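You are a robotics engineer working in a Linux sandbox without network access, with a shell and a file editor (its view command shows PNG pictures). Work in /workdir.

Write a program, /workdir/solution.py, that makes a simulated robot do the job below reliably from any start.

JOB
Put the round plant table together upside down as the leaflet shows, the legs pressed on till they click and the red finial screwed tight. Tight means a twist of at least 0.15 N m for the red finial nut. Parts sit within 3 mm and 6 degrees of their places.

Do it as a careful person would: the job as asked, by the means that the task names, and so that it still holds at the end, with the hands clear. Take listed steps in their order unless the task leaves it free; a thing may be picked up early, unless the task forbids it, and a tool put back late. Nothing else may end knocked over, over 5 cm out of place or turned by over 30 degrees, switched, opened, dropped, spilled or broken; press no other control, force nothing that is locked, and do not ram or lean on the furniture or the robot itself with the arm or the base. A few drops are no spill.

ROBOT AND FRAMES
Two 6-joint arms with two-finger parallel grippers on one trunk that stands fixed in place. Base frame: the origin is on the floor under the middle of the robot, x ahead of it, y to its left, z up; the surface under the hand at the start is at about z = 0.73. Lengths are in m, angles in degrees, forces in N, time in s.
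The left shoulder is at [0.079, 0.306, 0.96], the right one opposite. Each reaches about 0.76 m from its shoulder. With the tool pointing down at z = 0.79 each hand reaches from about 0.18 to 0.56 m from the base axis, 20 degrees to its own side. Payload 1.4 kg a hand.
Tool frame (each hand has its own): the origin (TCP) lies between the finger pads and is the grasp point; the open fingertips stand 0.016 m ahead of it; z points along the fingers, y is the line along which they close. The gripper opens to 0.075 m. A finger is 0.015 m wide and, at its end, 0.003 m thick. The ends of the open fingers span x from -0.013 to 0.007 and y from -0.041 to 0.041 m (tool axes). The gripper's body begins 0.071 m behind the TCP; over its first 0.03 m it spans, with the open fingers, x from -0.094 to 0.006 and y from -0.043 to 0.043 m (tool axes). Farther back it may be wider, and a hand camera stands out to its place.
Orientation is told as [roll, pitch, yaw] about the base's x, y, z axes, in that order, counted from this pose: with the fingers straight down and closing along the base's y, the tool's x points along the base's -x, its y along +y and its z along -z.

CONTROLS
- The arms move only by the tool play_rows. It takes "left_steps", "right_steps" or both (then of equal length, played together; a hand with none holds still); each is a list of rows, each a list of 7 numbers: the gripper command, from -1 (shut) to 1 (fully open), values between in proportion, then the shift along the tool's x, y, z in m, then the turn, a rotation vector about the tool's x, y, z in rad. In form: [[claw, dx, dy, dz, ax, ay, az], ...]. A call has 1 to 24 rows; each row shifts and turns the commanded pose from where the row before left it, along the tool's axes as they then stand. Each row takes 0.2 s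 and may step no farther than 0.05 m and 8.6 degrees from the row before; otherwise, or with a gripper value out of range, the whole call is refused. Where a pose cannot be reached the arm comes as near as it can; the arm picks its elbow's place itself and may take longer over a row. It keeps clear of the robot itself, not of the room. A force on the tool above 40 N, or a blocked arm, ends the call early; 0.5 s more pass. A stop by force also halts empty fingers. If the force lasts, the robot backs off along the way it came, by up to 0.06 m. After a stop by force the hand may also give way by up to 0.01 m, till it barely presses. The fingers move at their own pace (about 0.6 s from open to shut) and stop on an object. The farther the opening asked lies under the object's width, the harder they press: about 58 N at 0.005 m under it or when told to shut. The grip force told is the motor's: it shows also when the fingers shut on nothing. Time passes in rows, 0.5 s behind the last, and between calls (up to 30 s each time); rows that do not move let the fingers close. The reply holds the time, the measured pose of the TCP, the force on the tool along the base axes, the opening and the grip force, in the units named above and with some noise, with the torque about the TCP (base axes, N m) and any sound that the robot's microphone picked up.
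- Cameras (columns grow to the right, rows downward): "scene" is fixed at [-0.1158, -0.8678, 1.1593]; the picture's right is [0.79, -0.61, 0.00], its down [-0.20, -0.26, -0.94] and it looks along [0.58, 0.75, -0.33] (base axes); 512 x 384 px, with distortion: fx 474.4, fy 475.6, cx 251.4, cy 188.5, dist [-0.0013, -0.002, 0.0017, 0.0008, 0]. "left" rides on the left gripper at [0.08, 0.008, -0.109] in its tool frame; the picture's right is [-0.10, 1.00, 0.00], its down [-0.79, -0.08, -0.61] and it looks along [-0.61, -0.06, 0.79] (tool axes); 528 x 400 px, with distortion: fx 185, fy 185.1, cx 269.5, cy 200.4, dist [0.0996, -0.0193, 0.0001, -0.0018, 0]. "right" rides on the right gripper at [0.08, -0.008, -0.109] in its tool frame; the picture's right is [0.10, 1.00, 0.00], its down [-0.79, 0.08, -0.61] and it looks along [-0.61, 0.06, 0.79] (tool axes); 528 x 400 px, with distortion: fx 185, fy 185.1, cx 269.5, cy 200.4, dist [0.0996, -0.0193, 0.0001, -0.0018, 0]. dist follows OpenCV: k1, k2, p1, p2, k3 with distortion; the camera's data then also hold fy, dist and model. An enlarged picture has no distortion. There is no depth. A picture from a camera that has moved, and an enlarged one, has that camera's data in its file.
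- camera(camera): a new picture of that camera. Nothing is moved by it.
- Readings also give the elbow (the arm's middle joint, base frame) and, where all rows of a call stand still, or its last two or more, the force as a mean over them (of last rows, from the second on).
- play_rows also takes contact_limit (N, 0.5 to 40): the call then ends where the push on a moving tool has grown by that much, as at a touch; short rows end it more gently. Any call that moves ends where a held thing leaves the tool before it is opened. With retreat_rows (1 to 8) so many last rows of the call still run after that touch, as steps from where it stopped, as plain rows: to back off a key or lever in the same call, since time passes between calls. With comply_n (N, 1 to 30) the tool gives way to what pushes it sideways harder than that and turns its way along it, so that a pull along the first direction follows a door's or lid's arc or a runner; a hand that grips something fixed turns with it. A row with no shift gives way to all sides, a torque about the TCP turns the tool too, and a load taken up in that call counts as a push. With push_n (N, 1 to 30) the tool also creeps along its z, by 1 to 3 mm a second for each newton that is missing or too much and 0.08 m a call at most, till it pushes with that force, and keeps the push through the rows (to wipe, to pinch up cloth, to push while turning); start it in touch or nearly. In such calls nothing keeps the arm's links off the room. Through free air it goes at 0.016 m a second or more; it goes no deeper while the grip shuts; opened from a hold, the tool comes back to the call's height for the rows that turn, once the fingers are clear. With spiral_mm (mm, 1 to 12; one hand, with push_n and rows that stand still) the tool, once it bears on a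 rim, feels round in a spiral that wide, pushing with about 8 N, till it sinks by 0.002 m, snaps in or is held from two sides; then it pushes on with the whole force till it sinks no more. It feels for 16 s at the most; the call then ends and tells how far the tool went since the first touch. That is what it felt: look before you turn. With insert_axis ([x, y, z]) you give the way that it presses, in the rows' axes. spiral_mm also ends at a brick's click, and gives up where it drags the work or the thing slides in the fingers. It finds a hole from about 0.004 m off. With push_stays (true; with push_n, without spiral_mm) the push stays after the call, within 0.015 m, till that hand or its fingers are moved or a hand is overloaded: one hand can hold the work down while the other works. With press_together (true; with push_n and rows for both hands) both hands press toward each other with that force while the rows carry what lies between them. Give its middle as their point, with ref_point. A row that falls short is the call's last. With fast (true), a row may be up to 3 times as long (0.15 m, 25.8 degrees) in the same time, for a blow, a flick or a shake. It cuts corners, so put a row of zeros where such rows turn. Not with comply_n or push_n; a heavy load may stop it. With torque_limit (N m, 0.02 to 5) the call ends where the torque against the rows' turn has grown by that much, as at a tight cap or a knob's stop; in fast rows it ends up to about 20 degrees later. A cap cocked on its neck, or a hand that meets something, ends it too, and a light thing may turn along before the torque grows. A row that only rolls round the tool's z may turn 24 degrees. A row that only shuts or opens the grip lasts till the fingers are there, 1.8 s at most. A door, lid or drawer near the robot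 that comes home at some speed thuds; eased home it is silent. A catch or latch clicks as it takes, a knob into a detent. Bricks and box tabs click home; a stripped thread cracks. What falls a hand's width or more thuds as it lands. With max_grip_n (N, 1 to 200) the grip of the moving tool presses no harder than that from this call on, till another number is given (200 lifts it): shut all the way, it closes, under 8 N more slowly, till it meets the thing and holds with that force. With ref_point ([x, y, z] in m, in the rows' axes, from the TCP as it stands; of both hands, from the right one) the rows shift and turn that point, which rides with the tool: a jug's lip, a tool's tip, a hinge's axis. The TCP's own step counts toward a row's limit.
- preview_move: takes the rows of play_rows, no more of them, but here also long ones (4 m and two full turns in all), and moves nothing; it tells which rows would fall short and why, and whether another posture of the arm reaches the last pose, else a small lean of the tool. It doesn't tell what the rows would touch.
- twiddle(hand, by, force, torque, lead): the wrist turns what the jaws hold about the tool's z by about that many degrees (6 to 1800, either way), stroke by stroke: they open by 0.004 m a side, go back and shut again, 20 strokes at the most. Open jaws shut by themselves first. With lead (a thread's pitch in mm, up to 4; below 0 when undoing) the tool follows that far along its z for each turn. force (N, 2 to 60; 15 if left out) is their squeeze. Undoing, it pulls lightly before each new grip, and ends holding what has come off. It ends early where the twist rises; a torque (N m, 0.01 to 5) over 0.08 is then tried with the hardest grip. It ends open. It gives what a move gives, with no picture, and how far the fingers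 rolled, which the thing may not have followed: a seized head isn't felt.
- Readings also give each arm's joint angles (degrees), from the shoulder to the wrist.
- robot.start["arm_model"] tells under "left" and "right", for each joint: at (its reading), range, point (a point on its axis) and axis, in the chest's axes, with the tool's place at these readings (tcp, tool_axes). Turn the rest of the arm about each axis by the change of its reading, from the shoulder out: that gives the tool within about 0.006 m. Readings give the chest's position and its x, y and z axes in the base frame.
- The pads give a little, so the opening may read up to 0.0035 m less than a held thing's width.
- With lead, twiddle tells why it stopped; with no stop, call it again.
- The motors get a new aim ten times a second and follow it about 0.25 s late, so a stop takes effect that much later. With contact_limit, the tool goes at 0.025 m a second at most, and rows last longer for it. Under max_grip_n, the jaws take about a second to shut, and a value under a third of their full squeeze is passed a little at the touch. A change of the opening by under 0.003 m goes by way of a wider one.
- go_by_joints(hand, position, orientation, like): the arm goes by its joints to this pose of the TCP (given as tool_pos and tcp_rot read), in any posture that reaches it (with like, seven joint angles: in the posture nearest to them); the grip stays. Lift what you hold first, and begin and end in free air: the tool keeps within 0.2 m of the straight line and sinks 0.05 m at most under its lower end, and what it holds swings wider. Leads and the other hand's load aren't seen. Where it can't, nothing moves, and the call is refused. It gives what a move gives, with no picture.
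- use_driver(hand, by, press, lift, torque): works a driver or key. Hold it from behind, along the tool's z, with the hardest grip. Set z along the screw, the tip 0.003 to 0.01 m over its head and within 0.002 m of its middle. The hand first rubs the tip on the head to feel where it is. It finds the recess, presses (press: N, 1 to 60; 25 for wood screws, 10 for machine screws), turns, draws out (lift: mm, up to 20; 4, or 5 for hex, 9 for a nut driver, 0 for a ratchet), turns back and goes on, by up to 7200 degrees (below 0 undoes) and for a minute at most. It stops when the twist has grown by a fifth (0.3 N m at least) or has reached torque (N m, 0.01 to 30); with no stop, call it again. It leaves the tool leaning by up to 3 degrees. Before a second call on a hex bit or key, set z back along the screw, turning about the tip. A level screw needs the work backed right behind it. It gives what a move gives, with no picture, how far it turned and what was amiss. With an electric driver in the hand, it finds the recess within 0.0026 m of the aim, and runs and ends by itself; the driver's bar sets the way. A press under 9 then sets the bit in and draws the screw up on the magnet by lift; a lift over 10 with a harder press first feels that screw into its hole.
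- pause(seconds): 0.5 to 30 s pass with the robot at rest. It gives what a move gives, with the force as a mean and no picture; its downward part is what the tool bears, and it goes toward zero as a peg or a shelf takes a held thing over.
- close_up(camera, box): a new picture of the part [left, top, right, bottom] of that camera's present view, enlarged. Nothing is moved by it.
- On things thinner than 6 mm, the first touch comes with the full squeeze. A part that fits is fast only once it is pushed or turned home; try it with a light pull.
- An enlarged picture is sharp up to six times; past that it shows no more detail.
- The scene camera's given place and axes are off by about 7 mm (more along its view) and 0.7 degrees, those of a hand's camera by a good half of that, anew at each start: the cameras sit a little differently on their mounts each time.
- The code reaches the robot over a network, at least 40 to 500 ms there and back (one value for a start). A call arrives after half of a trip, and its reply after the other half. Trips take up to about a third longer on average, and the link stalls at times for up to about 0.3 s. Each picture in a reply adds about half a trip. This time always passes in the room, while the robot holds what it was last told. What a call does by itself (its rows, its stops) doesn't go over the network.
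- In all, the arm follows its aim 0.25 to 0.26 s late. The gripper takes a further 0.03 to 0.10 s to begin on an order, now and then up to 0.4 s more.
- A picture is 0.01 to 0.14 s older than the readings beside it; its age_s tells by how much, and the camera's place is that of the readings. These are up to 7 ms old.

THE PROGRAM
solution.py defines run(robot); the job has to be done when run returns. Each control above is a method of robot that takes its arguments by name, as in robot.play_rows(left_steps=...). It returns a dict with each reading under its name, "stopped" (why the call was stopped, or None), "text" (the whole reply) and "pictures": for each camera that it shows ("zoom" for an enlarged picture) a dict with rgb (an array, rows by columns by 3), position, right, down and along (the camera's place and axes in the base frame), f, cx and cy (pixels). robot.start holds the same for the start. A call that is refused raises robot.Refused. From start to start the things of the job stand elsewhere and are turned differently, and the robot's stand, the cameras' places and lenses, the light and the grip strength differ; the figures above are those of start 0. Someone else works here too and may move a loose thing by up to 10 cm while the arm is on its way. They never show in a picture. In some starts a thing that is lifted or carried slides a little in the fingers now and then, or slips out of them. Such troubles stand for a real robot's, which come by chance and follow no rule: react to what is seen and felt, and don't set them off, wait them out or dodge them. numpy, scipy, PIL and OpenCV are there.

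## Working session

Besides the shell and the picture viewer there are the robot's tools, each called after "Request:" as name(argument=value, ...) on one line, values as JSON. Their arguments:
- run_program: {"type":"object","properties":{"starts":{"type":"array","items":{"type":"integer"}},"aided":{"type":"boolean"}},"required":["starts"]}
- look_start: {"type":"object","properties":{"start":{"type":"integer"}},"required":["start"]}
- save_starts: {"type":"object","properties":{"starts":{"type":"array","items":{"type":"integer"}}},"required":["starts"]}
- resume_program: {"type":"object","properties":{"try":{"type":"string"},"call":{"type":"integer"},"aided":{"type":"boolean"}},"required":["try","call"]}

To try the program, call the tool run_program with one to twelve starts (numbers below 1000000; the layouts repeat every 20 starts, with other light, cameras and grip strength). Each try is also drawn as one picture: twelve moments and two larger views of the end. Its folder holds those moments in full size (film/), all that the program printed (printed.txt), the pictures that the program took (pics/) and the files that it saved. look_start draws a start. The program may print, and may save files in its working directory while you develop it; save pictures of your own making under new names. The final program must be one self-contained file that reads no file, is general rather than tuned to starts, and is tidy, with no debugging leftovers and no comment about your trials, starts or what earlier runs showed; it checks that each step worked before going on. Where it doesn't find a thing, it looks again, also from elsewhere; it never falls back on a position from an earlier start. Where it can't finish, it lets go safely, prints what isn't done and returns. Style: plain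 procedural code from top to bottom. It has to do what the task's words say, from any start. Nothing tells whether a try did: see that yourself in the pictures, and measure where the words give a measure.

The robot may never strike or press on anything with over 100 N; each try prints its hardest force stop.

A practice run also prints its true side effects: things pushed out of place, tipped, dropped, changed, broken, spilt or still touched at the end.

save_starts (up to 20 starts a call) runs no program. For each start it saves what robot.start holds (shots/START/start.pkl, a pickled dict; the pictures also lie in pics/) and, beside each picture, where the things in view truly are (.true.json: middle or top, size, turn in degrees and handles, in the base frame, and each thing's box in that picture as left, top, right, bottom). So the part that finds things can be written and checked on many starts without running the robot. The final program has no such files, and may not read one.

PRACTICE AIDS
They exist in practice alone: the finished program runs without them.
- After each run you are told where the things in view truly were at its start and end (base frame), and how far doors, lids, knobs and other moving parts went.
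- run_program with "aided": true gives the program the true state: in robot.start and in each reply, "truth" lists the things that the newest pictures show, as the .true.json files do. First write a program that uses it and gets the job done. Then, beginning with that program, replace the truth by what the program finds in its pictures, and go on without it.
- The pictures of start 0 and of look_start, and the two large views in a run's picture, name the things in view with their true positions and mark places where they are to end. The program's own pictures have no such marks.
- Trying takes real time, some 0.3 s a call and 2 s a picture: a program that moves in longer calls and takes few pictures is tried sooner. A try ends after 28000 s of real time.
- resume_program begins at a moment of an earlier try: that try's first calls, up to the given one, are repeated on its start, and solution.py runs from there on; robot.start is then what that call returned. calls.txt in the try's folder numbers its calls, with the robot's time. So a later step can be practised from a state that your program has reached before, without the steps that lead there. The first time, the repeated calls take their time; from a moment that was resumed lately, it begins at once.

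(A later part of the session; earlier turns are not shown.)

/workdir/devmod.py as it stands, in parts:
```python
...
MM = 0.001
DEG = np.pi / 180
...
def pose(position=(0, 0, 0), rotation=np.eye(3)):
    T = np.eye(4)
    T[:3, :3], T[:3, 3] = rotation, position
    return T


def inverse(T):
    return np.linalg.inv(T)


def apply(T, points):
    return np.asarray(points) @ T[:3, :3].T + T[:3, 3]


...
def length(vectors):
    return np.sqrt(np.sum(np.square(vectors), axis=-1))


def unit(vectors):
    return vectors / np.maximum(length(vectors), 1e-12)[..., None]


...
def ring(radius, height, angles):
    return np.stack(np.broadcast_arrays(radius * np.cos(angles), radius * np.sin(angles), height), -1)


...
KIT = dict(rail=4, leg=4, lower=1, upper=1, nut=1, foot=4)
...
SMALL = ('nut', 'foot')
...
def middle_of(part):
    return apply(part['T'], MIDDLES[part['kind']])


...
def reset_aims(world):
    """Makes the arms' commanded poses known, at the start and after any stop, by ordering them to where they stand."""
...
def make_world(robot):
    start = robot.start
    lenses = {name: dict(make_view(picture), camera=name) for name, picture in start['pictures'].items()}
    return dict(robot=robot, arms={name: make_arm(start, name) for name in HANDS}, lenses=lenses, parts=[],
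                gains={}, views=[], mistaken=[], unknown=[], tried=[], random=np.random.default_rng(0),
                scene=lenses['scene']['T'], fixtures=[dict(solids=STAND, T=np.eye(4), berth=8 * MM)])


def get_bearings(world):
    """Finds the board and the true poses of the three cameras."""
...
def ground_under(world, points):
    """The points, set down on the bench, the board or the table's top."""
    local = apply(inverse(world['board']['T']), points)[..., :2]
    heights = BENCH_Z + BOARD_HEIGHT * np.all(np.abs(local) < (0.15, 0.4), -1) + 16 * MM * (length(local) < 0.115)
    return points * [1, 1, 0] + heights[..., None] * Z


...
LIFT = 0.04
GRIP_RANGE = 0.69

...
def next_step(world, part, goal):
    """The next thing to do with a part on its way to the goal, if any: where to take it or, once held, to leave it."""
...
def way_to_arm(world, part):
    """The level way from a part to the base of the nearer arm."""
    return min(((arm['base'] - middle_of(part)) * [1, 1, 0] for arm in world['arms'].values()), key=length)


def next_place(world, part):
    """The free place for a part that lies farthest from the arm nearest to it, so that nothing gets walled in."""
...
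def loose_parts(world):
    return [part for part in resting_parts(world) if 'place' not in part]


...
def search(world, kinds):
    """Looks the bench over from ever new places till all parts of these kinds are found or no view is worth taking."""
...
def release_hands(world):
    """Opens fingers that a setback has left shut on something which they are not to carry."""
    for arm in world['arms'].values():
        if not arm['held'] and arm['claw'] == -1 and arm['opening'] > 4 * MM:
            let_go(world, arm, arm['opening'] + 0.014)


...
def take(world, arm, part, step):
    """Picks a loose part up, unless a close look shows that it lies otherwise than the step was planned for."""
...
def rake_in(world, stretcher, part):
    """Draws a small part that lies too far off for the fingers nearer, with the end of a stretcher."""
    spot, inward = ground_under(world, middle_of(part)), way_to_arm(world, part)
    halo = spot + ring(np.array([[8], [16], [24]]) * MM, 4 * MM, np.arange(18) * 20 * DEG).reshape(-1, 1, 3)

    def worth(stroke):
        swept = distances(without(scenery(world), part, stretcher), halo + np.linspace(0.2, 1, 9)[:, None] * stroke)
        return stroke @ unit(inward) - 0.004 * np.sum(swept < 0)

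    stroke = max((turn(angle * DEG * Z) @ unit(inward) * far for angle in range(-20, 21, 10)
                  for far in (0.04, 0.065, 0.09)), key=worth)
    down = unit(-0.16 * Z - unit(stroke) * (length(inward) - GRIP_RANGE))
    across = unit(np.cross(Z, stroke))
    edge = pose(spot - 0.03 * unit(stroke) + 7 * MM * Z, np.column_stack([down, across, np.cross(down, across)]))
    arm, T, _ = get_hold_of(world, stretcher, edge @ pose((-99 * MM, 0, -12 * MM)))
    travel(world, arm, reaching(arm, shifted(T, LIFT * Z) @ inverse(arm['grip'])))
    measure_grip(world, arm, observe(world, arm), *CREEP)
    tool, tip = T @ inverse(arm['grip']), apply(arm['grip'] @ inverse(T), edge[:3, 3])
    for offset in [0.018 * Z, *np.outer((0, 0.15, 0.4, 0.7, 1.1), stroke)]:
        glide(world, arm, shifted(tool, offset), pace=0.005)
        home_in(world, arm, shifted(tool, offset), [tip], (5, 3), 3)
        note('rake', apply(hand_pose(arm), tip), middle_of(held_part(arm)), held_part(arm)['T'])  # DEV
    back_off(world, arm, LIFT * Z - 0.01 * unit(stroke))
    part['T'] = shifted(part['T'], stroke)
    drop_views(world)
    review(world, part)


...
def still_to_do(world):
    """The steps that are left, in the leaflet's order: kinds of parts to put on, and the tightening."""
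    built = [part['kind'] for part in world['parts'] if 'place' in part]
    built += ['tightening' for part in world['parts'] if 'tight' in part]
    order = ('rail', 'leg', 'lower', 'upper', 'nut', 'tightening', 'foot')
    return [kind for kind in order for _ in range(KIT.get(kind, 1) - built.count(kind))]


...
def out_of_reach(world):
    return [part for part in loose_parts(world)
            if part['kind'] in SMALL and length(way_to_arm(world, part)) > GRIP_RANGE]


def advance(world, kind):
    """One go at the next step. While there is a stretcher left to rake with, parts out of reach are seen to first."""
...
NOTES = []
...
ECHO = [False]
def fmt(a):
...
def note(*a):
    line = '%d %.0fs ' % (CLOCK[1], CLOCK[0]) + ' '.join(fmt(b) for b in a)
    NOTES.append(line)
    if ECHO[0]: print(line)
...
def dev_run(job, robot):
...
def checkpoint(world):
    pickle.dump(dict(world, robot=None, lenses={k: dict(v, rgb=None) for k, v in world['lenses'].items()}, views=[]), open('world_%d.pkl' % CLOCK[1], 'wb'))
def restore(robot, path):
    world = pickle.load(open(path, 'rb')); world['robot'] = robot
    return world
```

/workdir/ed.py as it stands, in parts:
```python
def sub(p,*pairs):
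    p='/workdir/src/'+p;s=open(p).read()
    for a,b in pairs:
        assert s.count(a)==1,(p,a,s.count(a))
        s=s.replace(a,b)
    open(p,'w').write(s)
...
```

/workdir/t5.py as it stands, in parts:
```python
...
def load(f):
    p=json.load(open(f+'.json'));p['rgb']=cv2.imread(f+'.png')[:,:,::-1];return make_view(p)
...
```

```bash
cd /workdir && export OMP_NUM_THREADS=1 PYTHONPATH=/workdir && python3 - <<'E'
from ed import *
sub('g_plan.py',("GRIP_RANGE = 0.69","GRIP_RANGE = 0.66"))
sub('i_work.py',
('''    """Draws a small part that lies too far off for the fingers nearer, with the end of a stretcher."""
''','''    """Draws a small part that lies too far off for a sure grip nearer, with the end of a stretcher.

    Where the board's edge bars the straight way, that end stands aslant and ploughs the part along the edge.
    """
'''),
('''    halo = spot + ring(np.array([[8], [16], [24]]) * MM, 4 * MM, np.arange(18) * 20 * DEG).reshape(-1, 1, 3)
''','''    radii, heights = np.array([[[7], [14], [24]], [[4], [4], [11]]]) * MM
    halo = spot + ring(radii, heights, np.arange(18) * 20 * DEG).reshape(-1, 1, 3)
'''),
("for angle in range(-20, 21, 10)\n                  for far in","for angle in range(-70, 71, 2)\n                  for far in"),
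('''    down = unit(-0.16 * Z - unit(stroke) * (length(inward) - GRIP_RANGE))
    across = unit(np.cross(Z, stroke))
    edge = pose(spot - 0.03 * unit(stroke) + 7 * MM * Z,''','''    facing = unit(unit(stroke) + unit(inward))
    down, across = unit(-0.28 * Z - facing * (length(inward) - GRIP_RANGE)), np.cross(Z, facing)
    edge = pose(spot - 0.03 * facing + 7 * MM * Z,'''),
("    for offset in [0.018 * Z, *np.outer((0, 0.15, 0.4, 0.7, 1.1), stroke)]:",
 "    note('stroke', spot, stroke, facing)  # DEV\n    for offset in [0.018 * Z, 0 * Z, *(0.017 * facing + np.outer((0, 0.25, 0.6, 1), stroke))]:"),
("LIFT * Z - 0.01 * unit(stroke))","LIFT * Z - 0.01 * facing)"))
E
cat src/[a-y]_*.py > devmod.py && cat > t75.py <<'E'
import sys,glob,re
from devmod import *
import devmod
class Stop(Exception): pass
def fake(world,st,goal):
    import inspect as I
    L=I.currentframe().f_back.f_locals
    print(fmt(L['spot']),'stroke',fmt(L['stroke']),'facing',fmt(L['facing']),'edge x',round(world['board']['T'][0,3]+0.15,4))
    ECHO[0]=True; next_step(world,st,goal); ECHO[0]=False
    raise Stop
devmod.get_hold_of=fake
for r in sys.argv[1:]:
    n=int(next(l for l in open(f'runs/{r}/notes.txt') if '===== lower' in l).split()[0])
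    f=max((f for f in glob.glob(f'runs/{r}/world_*.pkl') if int(re.findall(r'_(\d+)\.pkl',f)[0])<=n),key=lambda f:int(re.findall(r'_(\d+)\.pkl',f)[0]))
    world=restore(None,f)
    st=next(p for p in loose_parts(world) if p['kind']=='lower')
    try: rake_in(world,st,out_of_reach(world)[0])
    except Stop: pass
E
python3 t75.py 045_start285 040_start225 040_start245 040_start265 045_start257 032_start237 031_start217 | cut -c1-200
cat > m72.py <<'E'


def job(robot):
    world = make_world(robot)
    get_bearings(world)
    reset_aims(world)
    search(world, KIT)
    setbacks = 0
    while still_to_do(world)[0] != 'upper' and setbacks < 10:
        try:
            checkpoint(world)
            release_hands(world)
            advance(world, still_to_do(world)[0])
        except (Setback, world['robot'].Refused) as setback:
            print('Setback:', setback); note('SETBACK', setback); setbacks += 1
    far = max((p for p in loose_parts(world) if p['kind'] in SMALL), key=lambda p: length(way_to_arm(world, p)))
    print('far', fmt(far['T']), length(way_to_arm(world, far)))
    for _ in range(4):
        try:
            checkpoint(world); note('=====', 'far', far['T'])
            step = next_step(world, far, world['top']['T'] @ next_place(world, far))
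            take(world, step['arm'], far, step)
            if step['arm']['held']:
                print(NOTES[-1]); break
        except Setback as setback:
            print('Setback:', setback); note('SETBACK', setback)

def run(robot):
    dev_run(job, robot)
E
./mk.sh m72.py
```

```text
Traceback (most recent call last):
  File "/workdir/t75.py", line 2, in <module>
    from devmod import *
  File "/workdir/devmod.py", line 10, in <module>
    import cv2
ModuleNotFoundError: No module named 'cv2'
```

```bash
cd /workdir && export OMP_NUM_THREADS=1 && python3 t75.py 045_start285 040_start225 040_start245 040_start265 045_start257 032_start237 031_start217 2>&1 | cut -c1-200; diff src/i_work.py src_045/i_work.py | head -50
```

```text
(672.3 16.2 730.0) stroke (-1.8 90.0 0.0) facing (-546.3 837.6 0.0) edge x 0.6557
0 0s plan lower 5.95 5 [[right 23 1.36] [right 22 1.3] [left 14 1.03] [left 78 2.27]]
(674.4 12.4 730.0) stroke (-1.4 90.0 0.0) facing (-543.2 839.6 0.0) edge x 0.6563
0 0s plan lower 6.86 35 [[right 37 1.67] [right 37 1.67] [left 22 1.07] [left 71 2.45]]
(673.4 18.6 730.0) stroke (-2.1 90.0 0.0) facing (-549.5 835.5 0.0) edge x 0.6569
0 0s plan lower 5.98 6 [[right 37 1.33] [right 37 1.35] [left 15 1.03] [left 78 2.27]]
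(673.3 15.0 730.0) stroke (-1.7 90.0 0.0) facing (-545.9 837.9 0.0) edge x 0.6558
0 0s plan lower 5.86 8 [[right 30 1.28] [right 30 1.28] [left 14 1.03] [left 78 2.28]]
(638.0 759.1 739.0) stroke (-57.3 -69.4 0.0) facing (-713.9 -700.3 0.0) edge x 0.5609
0 0s plan lower 3.28 2 [[left 37 1.17] [left 68 2.11]]
(632.2 767.5 730.0) stroke (26.7 -85.9 0.0) facing (-288.1 -957.6 0.0) edge x 0.5574
(640.1 757.9 730.0) stroke (22.2 -87.2 0.0) facing (-320.8 -947.1 0.0) edge x 0.5584
193,196c193
<     """Draws a small part that lies too far off for a sure grip nearer, with the end of a stretcher.
< 
<     Where the board's edge bars the straight way, that end stands aslant and ploughs the part along the edge.
<     """
---
>     """Draws a small part that lies too far off for the fingers nearer, with the end of a stretcher."""
198,199c195
<     radii, heights = np.array([[[7], [14], [24]], [[4], [4], [11]]]) * MM
<     halo = spot + ring(radii, heights, np.arange(18) * 20 * DEG).reshape(-1, 1, 3)
---
>     halo = spot + ring(np.array([[8], [16], [24]]) * MM, 4 * MM, np.arange(18) * 20 * DEG).reshape(-1, 1, 3)
205c201
<     stroke = max((turn(angle * DEG * Z) @ unit(inward) * far for angle in range(-70, 71, 2)
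---
>     stroke = max((turn(angle * DEG * Z) @ unit(inward) * far for angle in range(-20, 21, 10)
207,209c203,205
<     facing = unit(unit(stroke) + unit(inward))
<     down, across = unit(-0.28 * Z - facing * (length(inward) - GRIP_RANGE)), np.cross(Z, facing)
<     edge = pose(spot - 0.03 * facing + 7 * MM * Z, np.column_stack([down, across, np.cross(down, across)]))
---
>     down = unit(-0.16 * Z - unit(stroke) * (length(inward) - GRIP_RANGE))
>     across = unit(np.cross(Z, stroke))
>     edge = pose(spot - 0.03 * unit(stroke) + 7 * MM * Z, np.column_stack([down, across, np.cross(down, across)]))
214,215c210
<     note('stroke', spot, stroke, facing)  # DEV
<     for offset in [0.018 * Z, 0 * Z, *(0.017 * facing + np.outer((0, 0.25, 0.6, 1), stroke))]:
---
>     for offset in [0.018 * Z, *np.outer((0, 0.15, 0.4, 0.7, 1.1), stroke)]:
219c214
<     back_off(world, arm, LIFT * Z - 0.01 * facing)
---
>     back_off(world, arm, LIFT * Z - 0.01 * unit(stroke))
```

```bash
cd /workdir && export OMP_NUM_THREADS=1 && python3 - <<'E'
import sys; sys.path.insert(0,'/workdir')
from ed import *
sub('i_work.py',
('''    spot, inward = ground_under(world, middle_of(part)), way_to_arm(world, part)
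    radii, heights = np.array([[[7], [14], [24]], [[4], [4], [11]]]) * MM
    halo = spot + ring(radii, heights, np.arange(18) * 20 * DEG).reshape(-1, 1, 3)
''','''    spot, inward, round_about = middle_of(part), way_to_arm(world, part), np.arange(18) * 20 * DEG
    spot[2] = ground_under(world, spot + ring(7 * MM, 0, round_about))[:, 2].max()
    halo = spot + np.concatenate([ring(radius * MM, height * MM, round_about)
                                  for radius, height in ((7, 4), (14, 4), (24, 11))])[:, None]
'''))
E
grep -n "^def middle_of" -A3 src/*.py; cat src/[a-y]_*.py > devmod.py; python3 t75.py 045_start285 045_start257 032_start237 031_start217 2>&1 | cut -c1-200; ./mk.sh m72.py
```

```text
src/b_shapes.py:100:def middle_of(part):
src/b_shapes.py-101-    return apply(part['T'], MIDDLES[part['kind']])
src/b_shapes.py-102-
src/b_shapes.py-103-
(672.3 16.2 730.0) stroke (-1.8 90.0 0.0) facing (-546.3 837.6 0.0) edge x 0.6557
0 0s plan lower 5.95 5 [[right 23 1.36] [right 22 1.3] [left 14 1.03] [left 78 2.27]]
(638.0 759.1 739.0) stroke (-57.3 -69.4 0.0) facing (-713.9 -700.3 0.0) edge x 0.5609
0 0s plan lower 3.28 2 [[left 37 1.17] [left 68 2.11]]
(632.2 767.5 739.0) stroke (-69.7 -57.0 0.0) facing (-774.3 -632.8 0.0) edge x 0.5574
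0 0s plan lower 3.38 2 [[left 37 1.17] [left 68 2.21]]
(640.1 757.9 739.0) stroke (-70.6 -55.8 0.0) facing (-784.9 -619.6 0.0) edge x 0.5584
0 0s plan lower 3.37 2 [[left 37 1.17] [left 68 2.2]]
```

```bash
cd /workdir && export OMP_NUM_THREADS=1 && python3 - <<'E'
import sys; sys.path.insert(0,'/workdir')
from ed import *
sub('i_work.py',
('''    facing = unit(unit(stroke) + unit(inward))
''','''    barred = ground_under(world, spot + 0.027 * unit(inward))[2] > spot[2] + MM
    facing = unit(unit(stroke) + barred * unit(inward))
'''))
E
cat src/[a-y]_*.py > devmod.py; python3 t75.py 045_start285 040_start225 045_start257 2>&1 | cut -c1-200; ./mk.sh m72.py
```

```text
(672.3 16.2 730.0) stroke (-1.8 90.0 0.0) facing (-546.3 837.6 0.0) edge x 0.6557
0 0s plan lower 5.95 5 [[right 23 1.36] [right 22 1.3] [left 14 1.03] [left 78 2.27]]
(674.4 12.4 730.0) stroke (-1.4 90.0 0.0) facing (-543.2 839.6 0.0) edge x 0.6563
0 0s plan lower 6.86 35 [[right 37 1.67] [right 37 1.67] [left 22 1.07] [left 71 2.45]]
(638.0 759.1 739.0) stroke (-57.3 -69.4 0.0) facing (-636.7 -771.1 0.0) edge x 0.5609
0 0s plan lower 3.31 2 [[left 30 1.11] [left 75 2.2]]
```

Request:
run_program(starts=[305,325,345,365], aided=true)

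```text
start 305: the program ran to its end; ended at 847 s after 458 calls; force stops 0; side effects: stand foot is still touched; picture: runs/048_start305/film.png
truly, at the start (base frame, m): walnut apron rail middle [0.316, -0.319, 0.736], turned -77.0 degrees; walnut bun foot middle [0.45, 0.151, 0.749], turned 176.0 degrees; walnut apron rail middle [0.625, -0.477, 0.754], turned 47.0 degrees; walnut bun foot middle [0.468, 0.353, 0.74], turned -105.0 degrees; walnut apron rail middle [0.682, -0.332, 0.736], turned 77.0 degrees; walnut bun foot middle [0.529, 0.117, 0.749], turned 118.0 degrees; walnut apron rail middle [0.517, -0.268, 0.754], turned -108.0 degrees; walnut bun foot middle [0.673, 0.018, 0.74], turned -103.0 degrees; stretcher with the stud middle [0.47, -0.355, 0.756], turned -90.0 degrees; stretcher with the middle hole middle [0.405, -0.355, 0.753], turned -90.0 degrees; turned table leg middle [0.59, 0.265, 0.817], turned -90.0 degrees; turned table leg middle [0.59, 0.203, 0.817], turned -90.0 degrees; turned table leg middle [0.59, 0.141, 0.817], turned -90.0 degrees; turned table leg middle [0.59, 0.079, 0.817], turned -90.0 degrees; red finial nut middle [0.318, 0.092, 0.739], turned 46.0 degrees; round plant table top middle [0.505, -0.09, 0.755], turned -90.0 degrees
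truly, at the end (base frame, m): walnut apron rail middle [0.565, -0.09, 0.77], turned 90.0 degrees; walnut bun foot middle [0.45, 0.151, 0.749], turned 176.0 degrees; walnut apron rail middle [0.505, -0.15, 0.77], turned 0.0 degrees; walnut bun foot middle [0.468, 0.353, 0.74], turned -105.0 degrees; walnut apron rail middle [0.445, -0.091, 0.77], turned -90.0 degrees; walnut bun foot middle [0.529, 0.117, 0.749], turned 118.0 degrees; walnut apron rail middle [0.505, -0.03, 0.77], turned -179.0 degrees; walnut bun foot middle [0.666, 0.113, 0.77], turned -38.0 degrees; stretcher with the stud middle [0.504, -0.09, 0.9], turned 45.0 degrees; stretcher with the middle hole middle [0.405, -0.355, 0.753], turned -90.0 degrees; turned table leg middle [0.565, -0.15, 0.833], turned -134.0 degrees; turned table leg middle [0.564, -0.03, 0.833], turned -179.0 degrees; turned table leg middle [0.445, -0.15, 0.833], turned -62.0 degrees; turned table leg middle [0.444, -0.03, 0.833], turned -90.0 degrees; red finial nut middle [0.318, 0.092, 0.739], turned 46.0 degrees; plant table leaflet middle [0.836, 0.0, 0.863], turned -81.0 degrees
Setback: the right arm was stopped in row 1 (right hand): the held thing left the tool; the commanded pose is now the measured one
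far <669.6 110.7 730.6 yaw 0.0 tilt 0.3> 0.6381399168994923
458 846s grip purchase 104 False
calls 458 pics 125 real 1238 cpu 129 MB 259

start 325: the program ran to its end; ended at 717 s after 473 calls; force stops 0; side effects: stand foot is still touched; picture: runs/048_start325/film.png
truly, at the start (base frame, m): walnut apron rail middle [0.316, -0.319, 0.736], turned -77.0 degrees; walnut bun foot middle [0.45, 0.151, 0.749], turned 176.0 degrees; walnut apron rail middle [0.625, -0.477, 0.754], turned 47.0 degrees; walnut bun foot middle [0.468, 0.353, 0.74], turned -105.0 degrees; walnut apron rail middle [0.682, -0.332, 0.736], turned 77.0 degrees; walnut bun foot middle [0.529, 0.117, 0.749], turned 118.0 degrees; walnut apron rail middle [0.517, -0.268, 0.754], turned -108.0 degrees; walnut bun foot middle [0.673, 0.018, 0.74], turned -103.0 degrees; stretcher with the stud middle [0.47, -0.355, 0.756], turned -90.0 degrees; stretcher with the middle hole middle [0.405, -0.355, 0.753], turned -90.0 degrees; turned table leg middle [0.59, 0.265, 0.817], turned -90.0 degrees; turned table leg middle [0.59, 0.203, 0.817], turned -90.0 degrees; turned table leg middle [0.59, 0.141, 0.817], turned -90.0 degrees; turned table leg middle [0.59, 0.079, 0.817], turned -90.0 degrees; red finial nut middle [0.318, 0.092, 0.739], turned 46.0 degrees; round plant table top middle [0.505, -0.09, 0.755], turned -90.0 degrees
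truly, at the end (base frame, m): walnut apron rail middle [0.564, -0.093, 0.77], turned 89.0 degrees; walnut bun foot middle [0.45, 0.151, 0.749], turned 176.0 degrees; walnut apron rail middle [0.503, -0.151, 0.77], turned -1.0 degrees; walnut bun foot middle [0.468, 0.353, 0.74], turned -105.0 degrees; walnut apron rail middle [0.444, -0.09, 0.77], turned -92.0 degrees; walnut bun foot middle [0.529, 0.117, 0.749], turned 118.0 degrees; walnut apron rail middle [0.505, -0.032, 0.77], turned 179.0 degrees; walnut bun foot middle [0.668, 0.112, 0.773], turned -74.0 degrees; stretcher with the stud middle [0.503, -0.092, 0.9], turned 44.0 degrees; stretcher with the middle hole middle [0.405, -0.355, 0.753], turned -90.0 degrees; turned table leg middle [0.562, -0.153, 0.833], turned -167.0 degrees; turned table leg middle [0.565, -0.033, 0.833], turned 179.0 degrees; turned table leg middle [0.442, -0.15, 0.833], turned -77.0 degrees; turned table leg middle [0.445, -0.03, 0.833], turned -91.0 degrees; red finial nut middle [0.318, 0.092, 0.739], turned 46.0 degrees; plant table leaflet middle [0.836, 0.0, 0.863], turned -81.0 degrees
Setback: the right arm was stopped in row 1 (right hand): the held thing left the tool; the commanded pose is now the measured one
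far <670.4 107.6 730.7 yaw -2.2 tilt 0.5> 0.6400355954809853
473 716s grip purchase 38.2 False
calls 473 pics 121 real 1151 cpu 131 MB 264

start 345: the program ran to its end; ended at 824 s after 514 calls; force stops 0; side effects: stand foot is still touched; picture: runs/048_start345/film.png
truly, at the start (base frame, m): walnut apron rail middle [0.316, -0.319, 0.736], turned -77.0 degrees; walnut bun foot middle [0.45, 0.151, 0.749], turned 176.0 degrees; walnut apron rail middle [0.625, -0.477, 0.754], turned 47.0 degrees; walnut bun foot middle [0.468, 0.353, 0.74], turned -105.0 degrees; walnut apron rail middle [0.682, -0.332, 0.736], turned 77.0 degrees; walnut bun foot middle [0.529, 0.117, 0.749], turned 118.0 degrees; walnut apron rail middle [0.517, -0.268, 0.754], turned -108.0 degrees; walnut bun foot middle [0.673, 0.018, 0.74], turned -103.0 degrees; stretcher with the stud middle [0.47, -0.355, 0.756], turned -90.0 degrees; stretcher with the middle hole middle [0.405, -0.355, 0.753], turned -90.0 degrees; turned table leg middle [0.59, 0.265, 0.817], turned -90.0 degrees; turned table leg middle [0.59, 0.203, 0.817], turned -90.0 degrees; turned table leg middle [0.59, 0.141, 0.817], turned -90.0 degrees; turned table leg middle [0.59, 0.079, 0.817], turned -90.0 degrees; red finial nut middle [0.318, 0.092, 0.739], turned 46.0 degrees; yellow cloth middle [0.66, 0.429, 0.746], its own corners [[0.647, 0.525, 0.731], [0.575, 0.428, 0.731], [0.647, 0.339, 0.738], [0.756, 0.505, 0.732]], 30% lying open
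truly, at the end (base frame, m): walnut apron rail middle [0.565, -0.091, 0.77], turned 90.0 degrees; walnut bun foot middle [0.45, 0.151, 0.749], turned 176.0 degrees; walnut apron rail middle [0.505, -0.15, 0.77], turned 0.0 degrees; walnut bun foot middle [0.468, 0.353, 0.74], turned -105.0 degrees; walnut apron rail middle [0.445, -0.091, 0.77], turned -91.0 degrees; walnut bun foot middle [0.529, 0.117, 0.749], turned 118.0 degrees; walnut apron rail middle [0.505, -0.03, 0.77], turned 180.0 degrees; walnut bun foot middle [0.674, 0.021, 0.774], turned -102.0 degrees; stretcher with the stud middle [0.505, -0.091, 0.9], turned 45.0 degrees; stretcher with the middle hole middle [0.405, -0.355, 0.753], turned -90.0 degrees; turned table leg middle [0.565, -0.151, 0.833], turned -76.0 degrees; turned table leg middle [0.445, -0.03, 0.833], turned 12.0 degrees; turned table leg middle [0.565, -0.031, 0.833], turned -76.0 degrees; turned table leg middle [0.445, -0.15, 0.833], turned 122.0 degrees; red finial nut middle [0.318, 0.088, 0.739], turned 45.0 degrees; plant table leaflet middle [0.836, 0.0, 0.863], turned -81.0 degrees
Setback: the right arm was stopped in row 1 (right hand): the held thing left the tool; the commanded pose is now the measured one
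Setback: the leg slipped out of the fingers
Setback: no grip leads the lower to its place
Setback: the lower slipped out of the fingers
Setback: out of the left arm's reach
Setback: no grip leads the lower to its place
far <674.4 13.2 730.3 yaw -0.4 tilt 0.7> 0.6779296906096708
514 824s grip purchase 13.5 True
calls 514 pics 145 real 1302 cpu 170 MB 290

start 365: the program ran to its end; ended at 675 s after 434 calls; force stops 0; side effects: stand foot is still touched; picture: runs/048_start365/film.png
truly, at the start (base frame, m): walnut apron rail middle [0.316, -0.319, 0.736], turned -77.0 degrees; walnut bun foot middle [0.45, 0.151, 0.749], turned 176.0 degrees; walnut apron rail middle [0.625, -0.477, 0.754], turned 47.0 degrees; walnut bun foot middle [0.468, 0.353, 0.74], turned -105.0 degrees; walnut apron rail middle [0.682, -0.332, 0.736], turned 77.0 degrees; walnut bun foot middle [0.529, 0.117, 0.749], turned 118.0 degrees; walnut apron rail middle [0.517, -0.268, 0.754], turned -108.0 degrees; walnut bun foot middle [0.673, 0.018, 0.74], turned -103.0 degrees; stretcher with the stud middle [0.47, -0.355, 0.756], turned -90.0 degrees; stretcher with the middle hole middle [0.405, -0.355, 0.753], turned -90.0 degrees; turned table leg middle [0.59, 0.265, 0.817], turned -90.0 degrees; turned table leg middle [0.59, 0.203, 0.817], turned -90.0 degrees; turned table leg middle [0.59, 0.141, 0.817], turned -90.0 degrees; turned table leg middle [0.59, 0.079, 0.817], turned -90.0 degrees; red finial nut middle [0.318, 0.092, 0.739], turned 46.0 degrees; yellow cloth middle [0.66, 0.429, 0.746], its own corners [[0.647, 0.525, 0.731], [0.575, 0.428, 0.731], [0.647, 0.339, 0.738], [0.756, 0.505, 0.732]], 30% lying open
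truly, at the end (base frame, m): walnut apron rail middle [0.565, -0.091, 0.77], turned 90.0 degrees; walnut bun foot middle [0.45, 0.151, 0.749], turned 176.0 degrees; walnut apron rail middle [0.506, -0.15, 0.77], turned 0.0 degrees; walnut apron rail middle [0.445, -0.091, 0.77], turned 90.0 degrees; walnut bun foot middle [0.529, 0.117, 0.749], turned 118.0 degrees; walnut apron rail middle [0.506, -0.03, 0.77], turned -179.0 degrees; walnut bun foot middle [0.668, 0.112, 0.773], turned -44.0 degrees; stretcher with the stud middle [0.505, -0.091, 0.9], turned 45.0 degrees; stretcher with the middle hole middle [0.405, -0.355, 0.753], turned -90.0 degrees; turned table leg middle [0.565, -0.15, 0.833], turned -106.0 degrees; turned table leg middle [0.565, -0.03, 0.833], turned -76.0 degrees; turned table leg middle [0.445, -0.15, 0.833], turned -75.0 degrees; turned table leg middle [0.445, -0.03, 0.833], turned -90.0 degrees; red finial nut middle [0.318, 0.091, 0.739], turned 45.0 degrees; plant table leaflet middle [0.836, 0.0, 0.863], turned -81.0 degrees; round plant table top middle [0.505, -0.09, 0.755], turned -90.0 degrees
Setback: the rail is not seen where it was
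Setback: no grip leads the lower to its place
Setback: no grip leads the lower to its place
far <670.8 106.3 730.9 yaw 0.8 tilt 0.3> 0.6407312770544327
434 675s grip purchase 90 False
calls 434 pics 120 real 1102 cpu 144 MB 273
```

```bash
cd /workdir && cp final_v1.py solution.py; for s in 305 325 345; do echo == $s; grep -B9 -A1 "SETBACK the right arm was stopped" runs/048_start$s/notes.txt | sed -E 's/ [0-9]+s / /' | cut -c1-150; done
```

```text
== 305
132 examine rail <671.0 -329.9 736.4 yaw 76.7 tilt 90.3> -> rail <671.9 -329.5 736.1 yaw 77.3 tilt 89.5> True 0.907 162 0.867 0 0.983 2 [1.74 1.26]
133   home 0 (-3.3 -3.3 1.9) 1.75 [[-0.298 -0.901  1.151  0.158 -0.14  -0.212]]
134   home 1 (-0.6 -3.1 3.0) 1.54 [[-0.29  -0.699  0.781 -0.28   0.023 -0.197]]
135   home 2 (-3.8 -1.7 1.4) 1.75 [[-0.179 -0.662  0.651  0.799  0.018 -0.558]]
136   home 3 (-3.7 -0.7 2.2) 1.29 [[-0.118 -0.723  0.637  0.762  0.004  0.184]]
137   home 0 (0.6 0.4 2.4) 1.35 [[-0.019 -0.129 -0.192  0.177  0.225  0.146]]
138   home 1 (-0.6 0.2 0.6) 0.44 [[ 0.332 -0.107 -0.374  0.907 -1.178 -0.211]]
139 gently 32.4 6.1
140 TEXT play_rows stopped in row 1 (right hand): the held thing left the tool; the commanded pose is now the measured one [stopped in row 1 (right ha
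142 SETBACK the right arm was stopped in row 1 (right hand): the held thing left the tool; the commanded pose is now the measured one
142 ===== rail <671.9 -329.5 736.1 yaw 77.3 tilt 89.5>
== 325
168   home 0 (0.3 -4.6 6.6) 3.83 [[-0.435 -0.375 -0.902  1.466  0.058  0.004]]
169   home 1 (-4.5 -1.6 2.9) 1.43 [[ 0.23  -0.214 -1.495  3.667 -1.526 -0.595]]
170   home 2 (-2.5 -1.8 4.4) 1.25 [[ 0.231 -0.257 -1.518  3.206 -1.493 -0.68 ]]
171   home 3 (-4.8 -2.1 3.2) 1.55 [[ 0.231 -0.259 -1.57   4.025 -1.546 -1.576]]
172   home 0 (3.0 -1.0 7.6) 4.43 [[ 0.07  -0.743 -0.043  0.052 -0.467 -0.146]]
173   home 1 (1.2 -0.1 1.8) 1.12 [[ 0.071 -0.76   1.497 -1.654 -0.397  0.673]]
174   home 2 (0.8 0.1 0.8) 0.549 [[ 0.265 -0.792  1.567 -1.444 -0.973 -0.004]]
175 gently 40.1 10.3
176 TEXT play_rows stopped in row 1 (right hand): the held thing left the tool; the commanded pose is now the measured one [stopped in row 1 (right ha
178 SETBACK the right arm was stopped in row 1 (right hand): the held thing left the tool; the commanded pose is now the measured one
178 ===== rail <668.4 -332.5 736.0 yaw 76.8 tilt 89.5>
== 345
137 examine rail <666.8 -333.5 736.8 yaw 76.3 tilt 90.2> -> rail <668.3 -332.6 736.0 yaw 76.8 tilt 89.4> True 0.909 157 0.778 0 0.977 1 [1.47 1.23]
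138   home 0 (-2.1 -4.0 2.3) 1.68 [[-0.374 -0.532  0.329  0.579 -0.069 -0.025]]
139   home 1 (-1.5 -2.3 2.6) 0.79 [[-0.205 -0.418  0.015  0.776 -0.101 -0.08 ]]
140   home 0 (-2.1 1.5 1.5) 1.33 [[ 0.098 -0.467  0.395  0.516  0.057 -0.059]]
141   home 1 (2.5 -0.7 1.9) 1.53 [[ 0.553 -0.037 -0.73   0.536 -2.229 -0.043]]
142   home 2 (1.8 -0.4 1.3) 1.05 [[ 0.561 -0.03  -0.664  0.621 -2.238  0.211]]
143   home 3 (1.7 -0.4 1.1) 0.968 [[ 0.577  0.028 -0.8    0.777 -2.312  0.24 ]]
144 gently 30.8 6
145 TEXT play_rows stopped in row 1 (right hand): the held thing left the tool; the commanded pose is now the measured one [stopped in row 1 (right ha
147 SETBACK the right arm was stopped in row 1 (right hand): the held thing left the tool; the commanded pose is now the measured one
147 ===== rail <668.3 -332.6 736.0 yaw 76.8 tilt 89.4>
```

```bash
cd /workdir && for s in 345 365 325; do echo == $s; awk '/===== lower/{f=1} f' runs/048_start$s/notes.txt | grep -E "=====|plan|SETBACK|rake|stroke|grip \[|purchase" | sed -E 's/ [0-9]+s / /' | cut -c1-135 | head -32; done
```

```text
== 345
369 ===== lower <469.1 -359.3 746.9 yaw 89.6 tilt 0.2>
372 plan lower 5.74 4 [[right 15 1.03] [right 14 1.07] [left 22 1.06] [left 71 2.58]]
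384 grip [0.0 -0.1 0.5|-0.53 -0.18 -0.37] 0.893 [1.76] 240 23
384 grip purchase 140 False
387 grip [0.1 -0.0 0.1|0.08 0.19 0.04] 0.908 [1.76] 244 23
394 SETBACK no grip leads the lower to its place
394 ===== lower <471.3 67.0 738.6 yaw 179.5 tilt 0.1>
397 plan lower 6.89 18 [[left 22 0 30 0 3.84] [left 71 3.05]]
397 plan lower 6.12 21 [[left 0 1.04] [left 0 1] [left 22 1.27] [left 71 2.8]]
411 grip [-0.0 -0.0 0.0|-0.04 -0.60 0.25] 0.895 [1.67] 174 23
411 grip purchase 148 False
411 plan lower 4.76 8 [[left 0 1] [left 22 1.06] [left 71 2.7]]
414 SETBACK the lower slipped out of the fingers
420 ===== lower <439.1 105.1 738.4 yaw 135.6 tilt 0.6>
421 plan lower 6.41 13 [[left 22 0 -42 0 3.56] [left 71 2.84]]
421 plan lower 5.73 14 [[left 7 1.01] [left 7 1.06] [left 22 1.09] [left 71 2.57]]
431 grip [-0.9 -0.0 2.1|0.10 -0.63 0.38] 0.908 [1.64] 177 23
431 grip purchase 110 False
431 plan lower 4.75 4 [[left 6 1.01] [left 22 1.06] [left 71 2.68]]
434 grip [0.1 0.0 -0.2|-0.10 0.00 0.00] 0.895 [1.6] 174 23
440 plan lower 3.77 2 [[left 22 1.06] [left 71 2.71]]
451 grip [-0.5 -0.2 1.4|0.27 0.34 0.35] 0.876 [1.61] 122 23
451 grip purchase 119 False
451 plan lower 2.4 1 [[left 71 2.4]]
453 grip [1.4 -0.3 -2.5|-3.32 -6.55 -1.39] 0.803 [1.12 1.15 0.953 0.945 0.767 0.935] 93.9 23
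453 stroke (674.5 13.5 730.0) (-1.6 90.0 0.0) (-544.7 838.7 0.0)
453 SETBACK out of the left arm's reach
453 ===== lower <394.9 131.6 738.9 yaw 92.8 tilt 0.6>
460 grip [-0.5 0.8 1.0|0.77 0.83 -0.14] 0.824 [1.47 1.42] 128 23
468 SETBACK no grip leads the lower to its place
468 ===== lower <508.6 160.6 739.1 yaw -118.3 tilt 0.4>
468 plan lower 3.37 11 [[right 52 1.58] [right 52 1.79]]
== 365
310 ===== lower <471.6 -358.3 745.8 yaw 89.4 tilt 0.7>
311 plan lower 7.22 31 [[right 36 0 -18 0 2.05] [right 37 1.58] [left 22 1.09] [left 71 2.51]]
324 grip [0.4 0.0 -1.7|-0.20 2.53 0.70] 0.819 [1.39 1.39 1.07 1.39 0.359 0.176] 183 23.1
324 grip purchase 106 False
328 grip [-0.1 0.0 0.3|0.00 0.18 -0.16] 0.848 [1.35 1.35 0.657 0.253 0.392 0.668] 183 22.8
335 SETBACK no grip leads the lower to its place
335 ===== lower <470.6 85.9 738.6 yaw -23.7 tilt 0.1>
338 plan lower 5.57 4 [[left 0 1] [left 0 1] [left 22 1.06] [left 71 2.51]]
349 grip [-1.7 -0.1 0.7|0.14 -0.38 0.30] 0.904 [1.64] 177 23.1
349 grip purchase 148 False
349 plan lower 4.63 3 [[left 0 1] [left 22 1.06] [left 71 2.57]]
352 grip [-0.0 -0.0 0.1|0.19 0.14 0.01] 0.907 [1.74] 181 23.1
357 plan lower 3.72 2 [[left 22 1.06] [left 71 2.66]]
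368 grip [0.2 -0.1 0.9|-0.25 0.14 -0.51] 0.912 [1.64] 133 23.1
368 grip purchase 130 False
368 plan lower 2.51 1 [[left 71 2.51]]
370 grip [0.5 0.5 -1.8|0.38 -1.11 -0.19] 0.857 [1.22 1.15 0.741 1.18 0.597 1.19] 96.9 23.1
370 stroke (675.6 14.0 730.0) (-1.7 90.0 0.0) (-545.7 838.0 0.0)
371 rake (691.4 -10.8 754.1) (691.2 -10.1 853.3) <694.5 -15.1 853.7 yaw -59.4 tilt 93.8>
372 rake (690.2 -10.3 738.6) (690.3 -9.8 837.7) <693.5 -14.8 838.1 yaw -60.6 tilt 93.7>
374 rake (684.0 4.2 736.4) (684.3 9.6 835.4) <687.5 4.5 836.0 yaw -74.6 tilt 96.0>
376 rake (683.2 25.8 737.5) (682.4 27.4 836.7) <685.6 22.3 837.2 yaw -58.5 tilt 94.5>
377 rake (683.7 57.3 736.6) (682.9 58.2 835.8) <686.1 53.2 836.2 yaw -54.6 tilt 94.1>
378 rake (680.2 92.5 735.8) (680.2 92.9 835.0) <683.4 87.9 835.4 yaw -58.3 tilt 93.7>
382 ===== lower <398.3 175.3 739.4 yaw -86.4 tilt 0.4>
386 grip [-0.4 -0.5 1.7|-0.26 1.00 0.41] 0.911 [1.64] 135 23.1
393 SETBACK no grip leads the lower to its place
393 ===== lower <393.5 120.8 738.9 yaw -92.9 tilt 0.5>
393 plan lower 2.28 2 [[right 15 0 0 2 1.23] [right 14 1.05]]
406 grip [-0.6 0.0 0.7|-0.18 0.31 0.15] 0.9 [1.55] 250 22.8
406 grip purchase 92.2 False
406 plan lower 1.06 1 [[right 15 1.06]]
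== 325
366 ===== lower <469.1 -358.7 747.3 yaw 89.6 tilt 0.1>
367 plan lower 6.25 6 [[right 37 1.33] [right 37 1.5] [left 22 1.06] [left 71 2.35]]
380 grip [0.9 -0.0 0.3|0.57 1.32 -0.29] 0.884 [1.52 1.52 1.52 0.626 0.612 0.868] 157 22.8
380 grip purchase 74.2 False
380 plan lower 4.8 3 [[right 38 1.18] [left 22 1.06] [left 71 2.57]]
384 grip [-0.2 -0.2 -0.5|0.01 -0.30 0.13] 0.867 [1.34 1.34 0.749 0.461 0.716 -0.0775] 149 22.8
391 plan lower 3.62 2 [[left 22 1.06] [left 71 2.56]]
403 grip [-1.0 -0.2 2.4|0.24 0.06 0.10] 0.874 [1.61] 121 23.1
403 grip purchase 90 False
403 plan lower 2.22 1 [[left 71 2.22]]
405 grip [-1.2 0.2 2.5|-0.09 -0.67 -0.27] 0.81 [1.23 1.19 1.21 1.09 0.761 1.09] 91.5 23.1
405 stroke (675.2 13.0 730.0) (-1.6 90.0 0.0) (-544.9 838.5 0.0)
407 rake (691.1 -10.7 754.1) (691.4 -10.9 853.3) <694.7 -15.9 853.7 yaw -57.1 tilt 93.3>
408 rake (690.2 -12.6 738.2) (689.8 -12.2 837.4) <693.1 -17.3 837.8 yaw -56.0 tilt 93.8>
412 rake (681.2 1.4 735.8) (682.0 6.7 834.8) <685.2 1.6 835.4 yaw -77.1 tilt 95.8>
414 rake (680.9 27.0 734.7) (681.3 29.5 833.9) <684.5 24.5 834.4 yaw -69.2 tilt 94.6>
416 rake (680.5 56.7 734.4) (679.8 59.1 833.6) <683.0 54.1 834.1 yaw -62.8 tilt 94.9>
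418 rake (681.7 93.2 736.7) (681.3 96.1 835.9) <684.5 91.1 836.4 yaw -65.5 tilt 95.0>
422 ===== lower <402.8 148.2 740.9 yaw -93.6 tilt 1.2>
422 plan lower 3.77 5 [[left 23 1.06] [right 29 1.32] [right 29 1.38]]
425 grip [0.4 -0.2 -1.1|0.04 0.63 0.29] 0.879 [1.63] 133 23.1
431 plan lower 2.55 3 [[right 29 0 0 2 1.34] [right 29 1.21]]
443 grip [-1.1 -0.0 1.3|-0.48 0.22 -0.71] 0.87 [1.5 1.5] 230 22.8
443 grip purchase 74.2 False
443 plan lower 1.22 1 [[right 30 1.22]]
447 grip [-0.0 0.1 -0.0|0.14 0.03 0.07] 0.875 [1.64] 281 22.8
454 grip [0.0 -0.0 -0.1|0.20 -0.25 0.12] 0.859 [1.43 1.43 1.43 0.935 0.805 0.832] 258 22.8
458 ===== far <670.4 107.6 730.7 yaw -2.2 tilt 0.5>
458 plan foot 5.67 8 [[left 45 0 0 4 1.84] [left 45 1.41] [right 22 1.09] [right 22 1.32]]
473 grip [-0.1 0.2 1.4|-2.40 0.57 2.43] 0.899 [0.907] 48.5 26.5
473 grip purchase 38.2 False
```

```bash
cd /workdir && export OMP_NUM_THREADS=1 && cat > t76.py <<'E'
from devmod import *
ECHO[0]=True
tips = np.array([(6.5, 0, 15.5), (-6.2, 0, 15.5)]) * MM
for f in ('runs/048_start365/world_382.pkl','runs/048_start345/world_453.pkl','runs/048_start325/world_422.pkl'):
    world=restore(None,f); arm=world['arms']['left']; p=arm['held']
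    print(f,'tips over the underside (mm)',apply(inverse(arm['grip']),tips)[:,2]/MM)
    print(bool(next_step(world,p,world['top']['T']@next_place(world,p))))
for s,c in ((305,140),(325,176),(345,145)):
    st,log=pickle.load(open(f'runs/048_start{s}/log.pkl','rb'))
    print(s,[(log[i][2]['right_opening'],log[i][2]['right_grip_force']) for i in range(c-2,c+2)])
E
python3 t76.py | cut -c1-200; grep -n "^def set_fingers" -A16 src/d_arm.py | cut -d- -f2-; grep -n "^def carried_points" -A8 src/*.py | cut -d- -f3-; for s in 305 325 345; do grep -A14 "SETBACK the right arm was stopped" runs/048_start$s/notes.txt | grep -E "examine|plan|closed" | head -3 | cut -c1-150; done
```

```text
runs/048_start365/world_382.pkl tips over the underside (mm) [5.50145717 0.44541861]
False
runs/048_start345/world_453.pkl tips over the underside (mm) [6.56838386 0.47538299]
False
runs/048_start325/world_422.pkl tips over the underside (mm) [12.94316891  7.95887459]
0 0s plan lower 3.77 5 [[left 23 1.06] [right 29 1.32] [right 29 1.38]]
True
305 [(0.0324, 6.1), (0.0, 39.8), (0.0, 40.3), (0.0, 39.4)]
325 [(0.0401, 10.3), (0.0, 42.3), (0.0, 42.6), (0.0, 42.5)]
345 [(0.0308, 6.0), (0.0, 43.6), (0.0, 43.7), (0.0, 44.0)]
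387:def set_fingers(world, arm, opening, squeeze=200):
    play(world, arm, [arm['aim']], opening, max_grip_n=squeeze)


def ease(world, arm, opening=None):
    """Takes the load off the joints, and then opens the fingers if that is asked."""
    play(world, arm, [arm['angles'] + arm['leads'].mean(0)], pace=0.02)
    if opening:
        set_fingers(world, arm, opening)
src/d_arm.py:202:def carried_points(arm, opening=None):
    """The hand with what it holds, in the tool's frame; empty fingers both as they are and at an opening to come."""
    if arm['held']:
        return np.vstack([hand_points(arm, arm['opening']), apply(arm['grip'], POINTS[arm['held']['kind']])])
    return np.unique(np.vstack([hand_points(arm, arm['opening']), hand_points(arm, opening or arm['opening'])]), axis=0)


def spread_out(poses, points):
    return points @ poses[:, :3, :3].swapaxes(1, 2) + poses[:, None, :3, 3]
142 259s plan rail 8.59 42 [[right 45 0 -42 0 4.14] [right 45 1.81] [left 52 1.31] [left 37 1.33]]
145 264s examine rail <671.9 -329.5 736.1 yaw 77.3 tilt 89.5> -> rail <720.6 -346.0 736.9 yaw 35.5 tilt 91.1> True 0.92 136 0.885 0 1 0 [-0.0148 -0.01
145 264s plan rail 7.91 26 [[right 45 0 -30 0 2.44] [right 44 1.24] [right 59 1.8] [right 30 2.43]]
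178 269s plan rail 9.34 61 [[right 45 0 -42 0 4.15] [right 45 2.09] [left 45 1.43] [left 45 1.67]]
181 273s examine rail <668.4 -332.5 736.0 yaw 76.8 tilt 89.5> -> rail <687.5 -336.8 735.9 yaw 49.3 tilt 89.0> True 0.905 167 0.911 0 0.994 1.93 [-0.12
181 273s plan rail 8.01 35 [[right 46 0 -18 0 3.05] [right 45 1.86] [left 45 1.43] [left 45 1.67]]
147 215s plan rail 8.62 30 [[right 45 0 -42 0 4.15] [right 45 1.58] [left 52 1.56] [left 37 1.33]]
150 220s examine rail <668.3 -332.6 736.0 yaw 76.8 tilt 89.4> -> rail <697.3 -321.6 736.5 yaw 40.1 tilt 89.1> True 0.909 156 0.716 0.0291 1 0.691 [0.3
150 220s plan rail 6.68 21 [[right 45 2.17] [right 45 1.87] [left 52 1.31] [left 37 1.33]]
```

```bash
cd /workdir && cat > t77.py <<'E'
import glob,re,collections
rows=collections.defaultdict(list)
for f in sorted(glob.glob('runs/0[34]*/notes.txt')):
    L=open(f).read().split('\n'); plan=None; gentle=None
    for i,l in enumerate(L):
        m=re.search(r'plan (\w+) (\S+) \d+ \[\[(\w+) (\d+)((?: -?\d+){3})? [\d.]+\]',l)
        if m:
            cand=(float(m[2]),m[1],int(m[4]),tuple(map(int,(m[5] or '0 0 0').split())),l.split()[0])
            plan=cand if plan is None or plan[4]!=cand[4] or cand[0]<plan[0] else plan
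        if ' gently ' in l: gentle=l.split()[3]
        left='held thing left' in l and 'TEXT' in l and ' gently ' in L[i-1]
        if (' closed ' in l or left) and plan:
            ok=not left and not any('missed' in x for x in L[i+1:i+3])
            if plan[1] in('rail','lower','upper') and (abs(plan[3][1])>=18 or not ok):
                rows[(gentle is not None,abs(plan[3][1]))].append((ok,f[5:8]+'_'+f.split('start')[1][:-10],plan[1],plan[2],plan[3],gentle))
            gentle=None
for k in sorted(rows):
    print('gentle' if k[0] else 'direct','skew',k[1],'ok',sum(r[0] for r in rows[k]),'of',len(rows[k]))
    if k[1]>=30 or not all(r[0] for r in rows[k]):
        print('   ',' '.join('%s%s:%s%d/%d'%('+' if r[0] else '-',r[1],r[2][0],r[3],r[4][2]) for r in rows[k] if k[1]>=42 or not r[0]))
E
python3 t77.py | cut -c1-900
```

```text
direct skew 18 ok 13 of 13
direct skew 30 ok 0 of 1
    -033_228:r53/0
direct skew 42 ok 1 of 4
    -030_205:r44/0 -033_225:r45/2 +035_245:r52/0 -035_245:r44/0
gentle skew 18 ok 10 of 10
gentle skew 30 ok 4 of 4
    
gentle skew 42 ok 4 of 11
    -040_225:r45/2 -040_245:r45/4 +040_245:r45/0 -040_265:r45/4 +040_265:r45/2 -045_285:r45/2 -048_305:r44/0 -048_325:r44/0 -048_345:r44/0 +048_365:r53/10 +048_365:r38/0
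```

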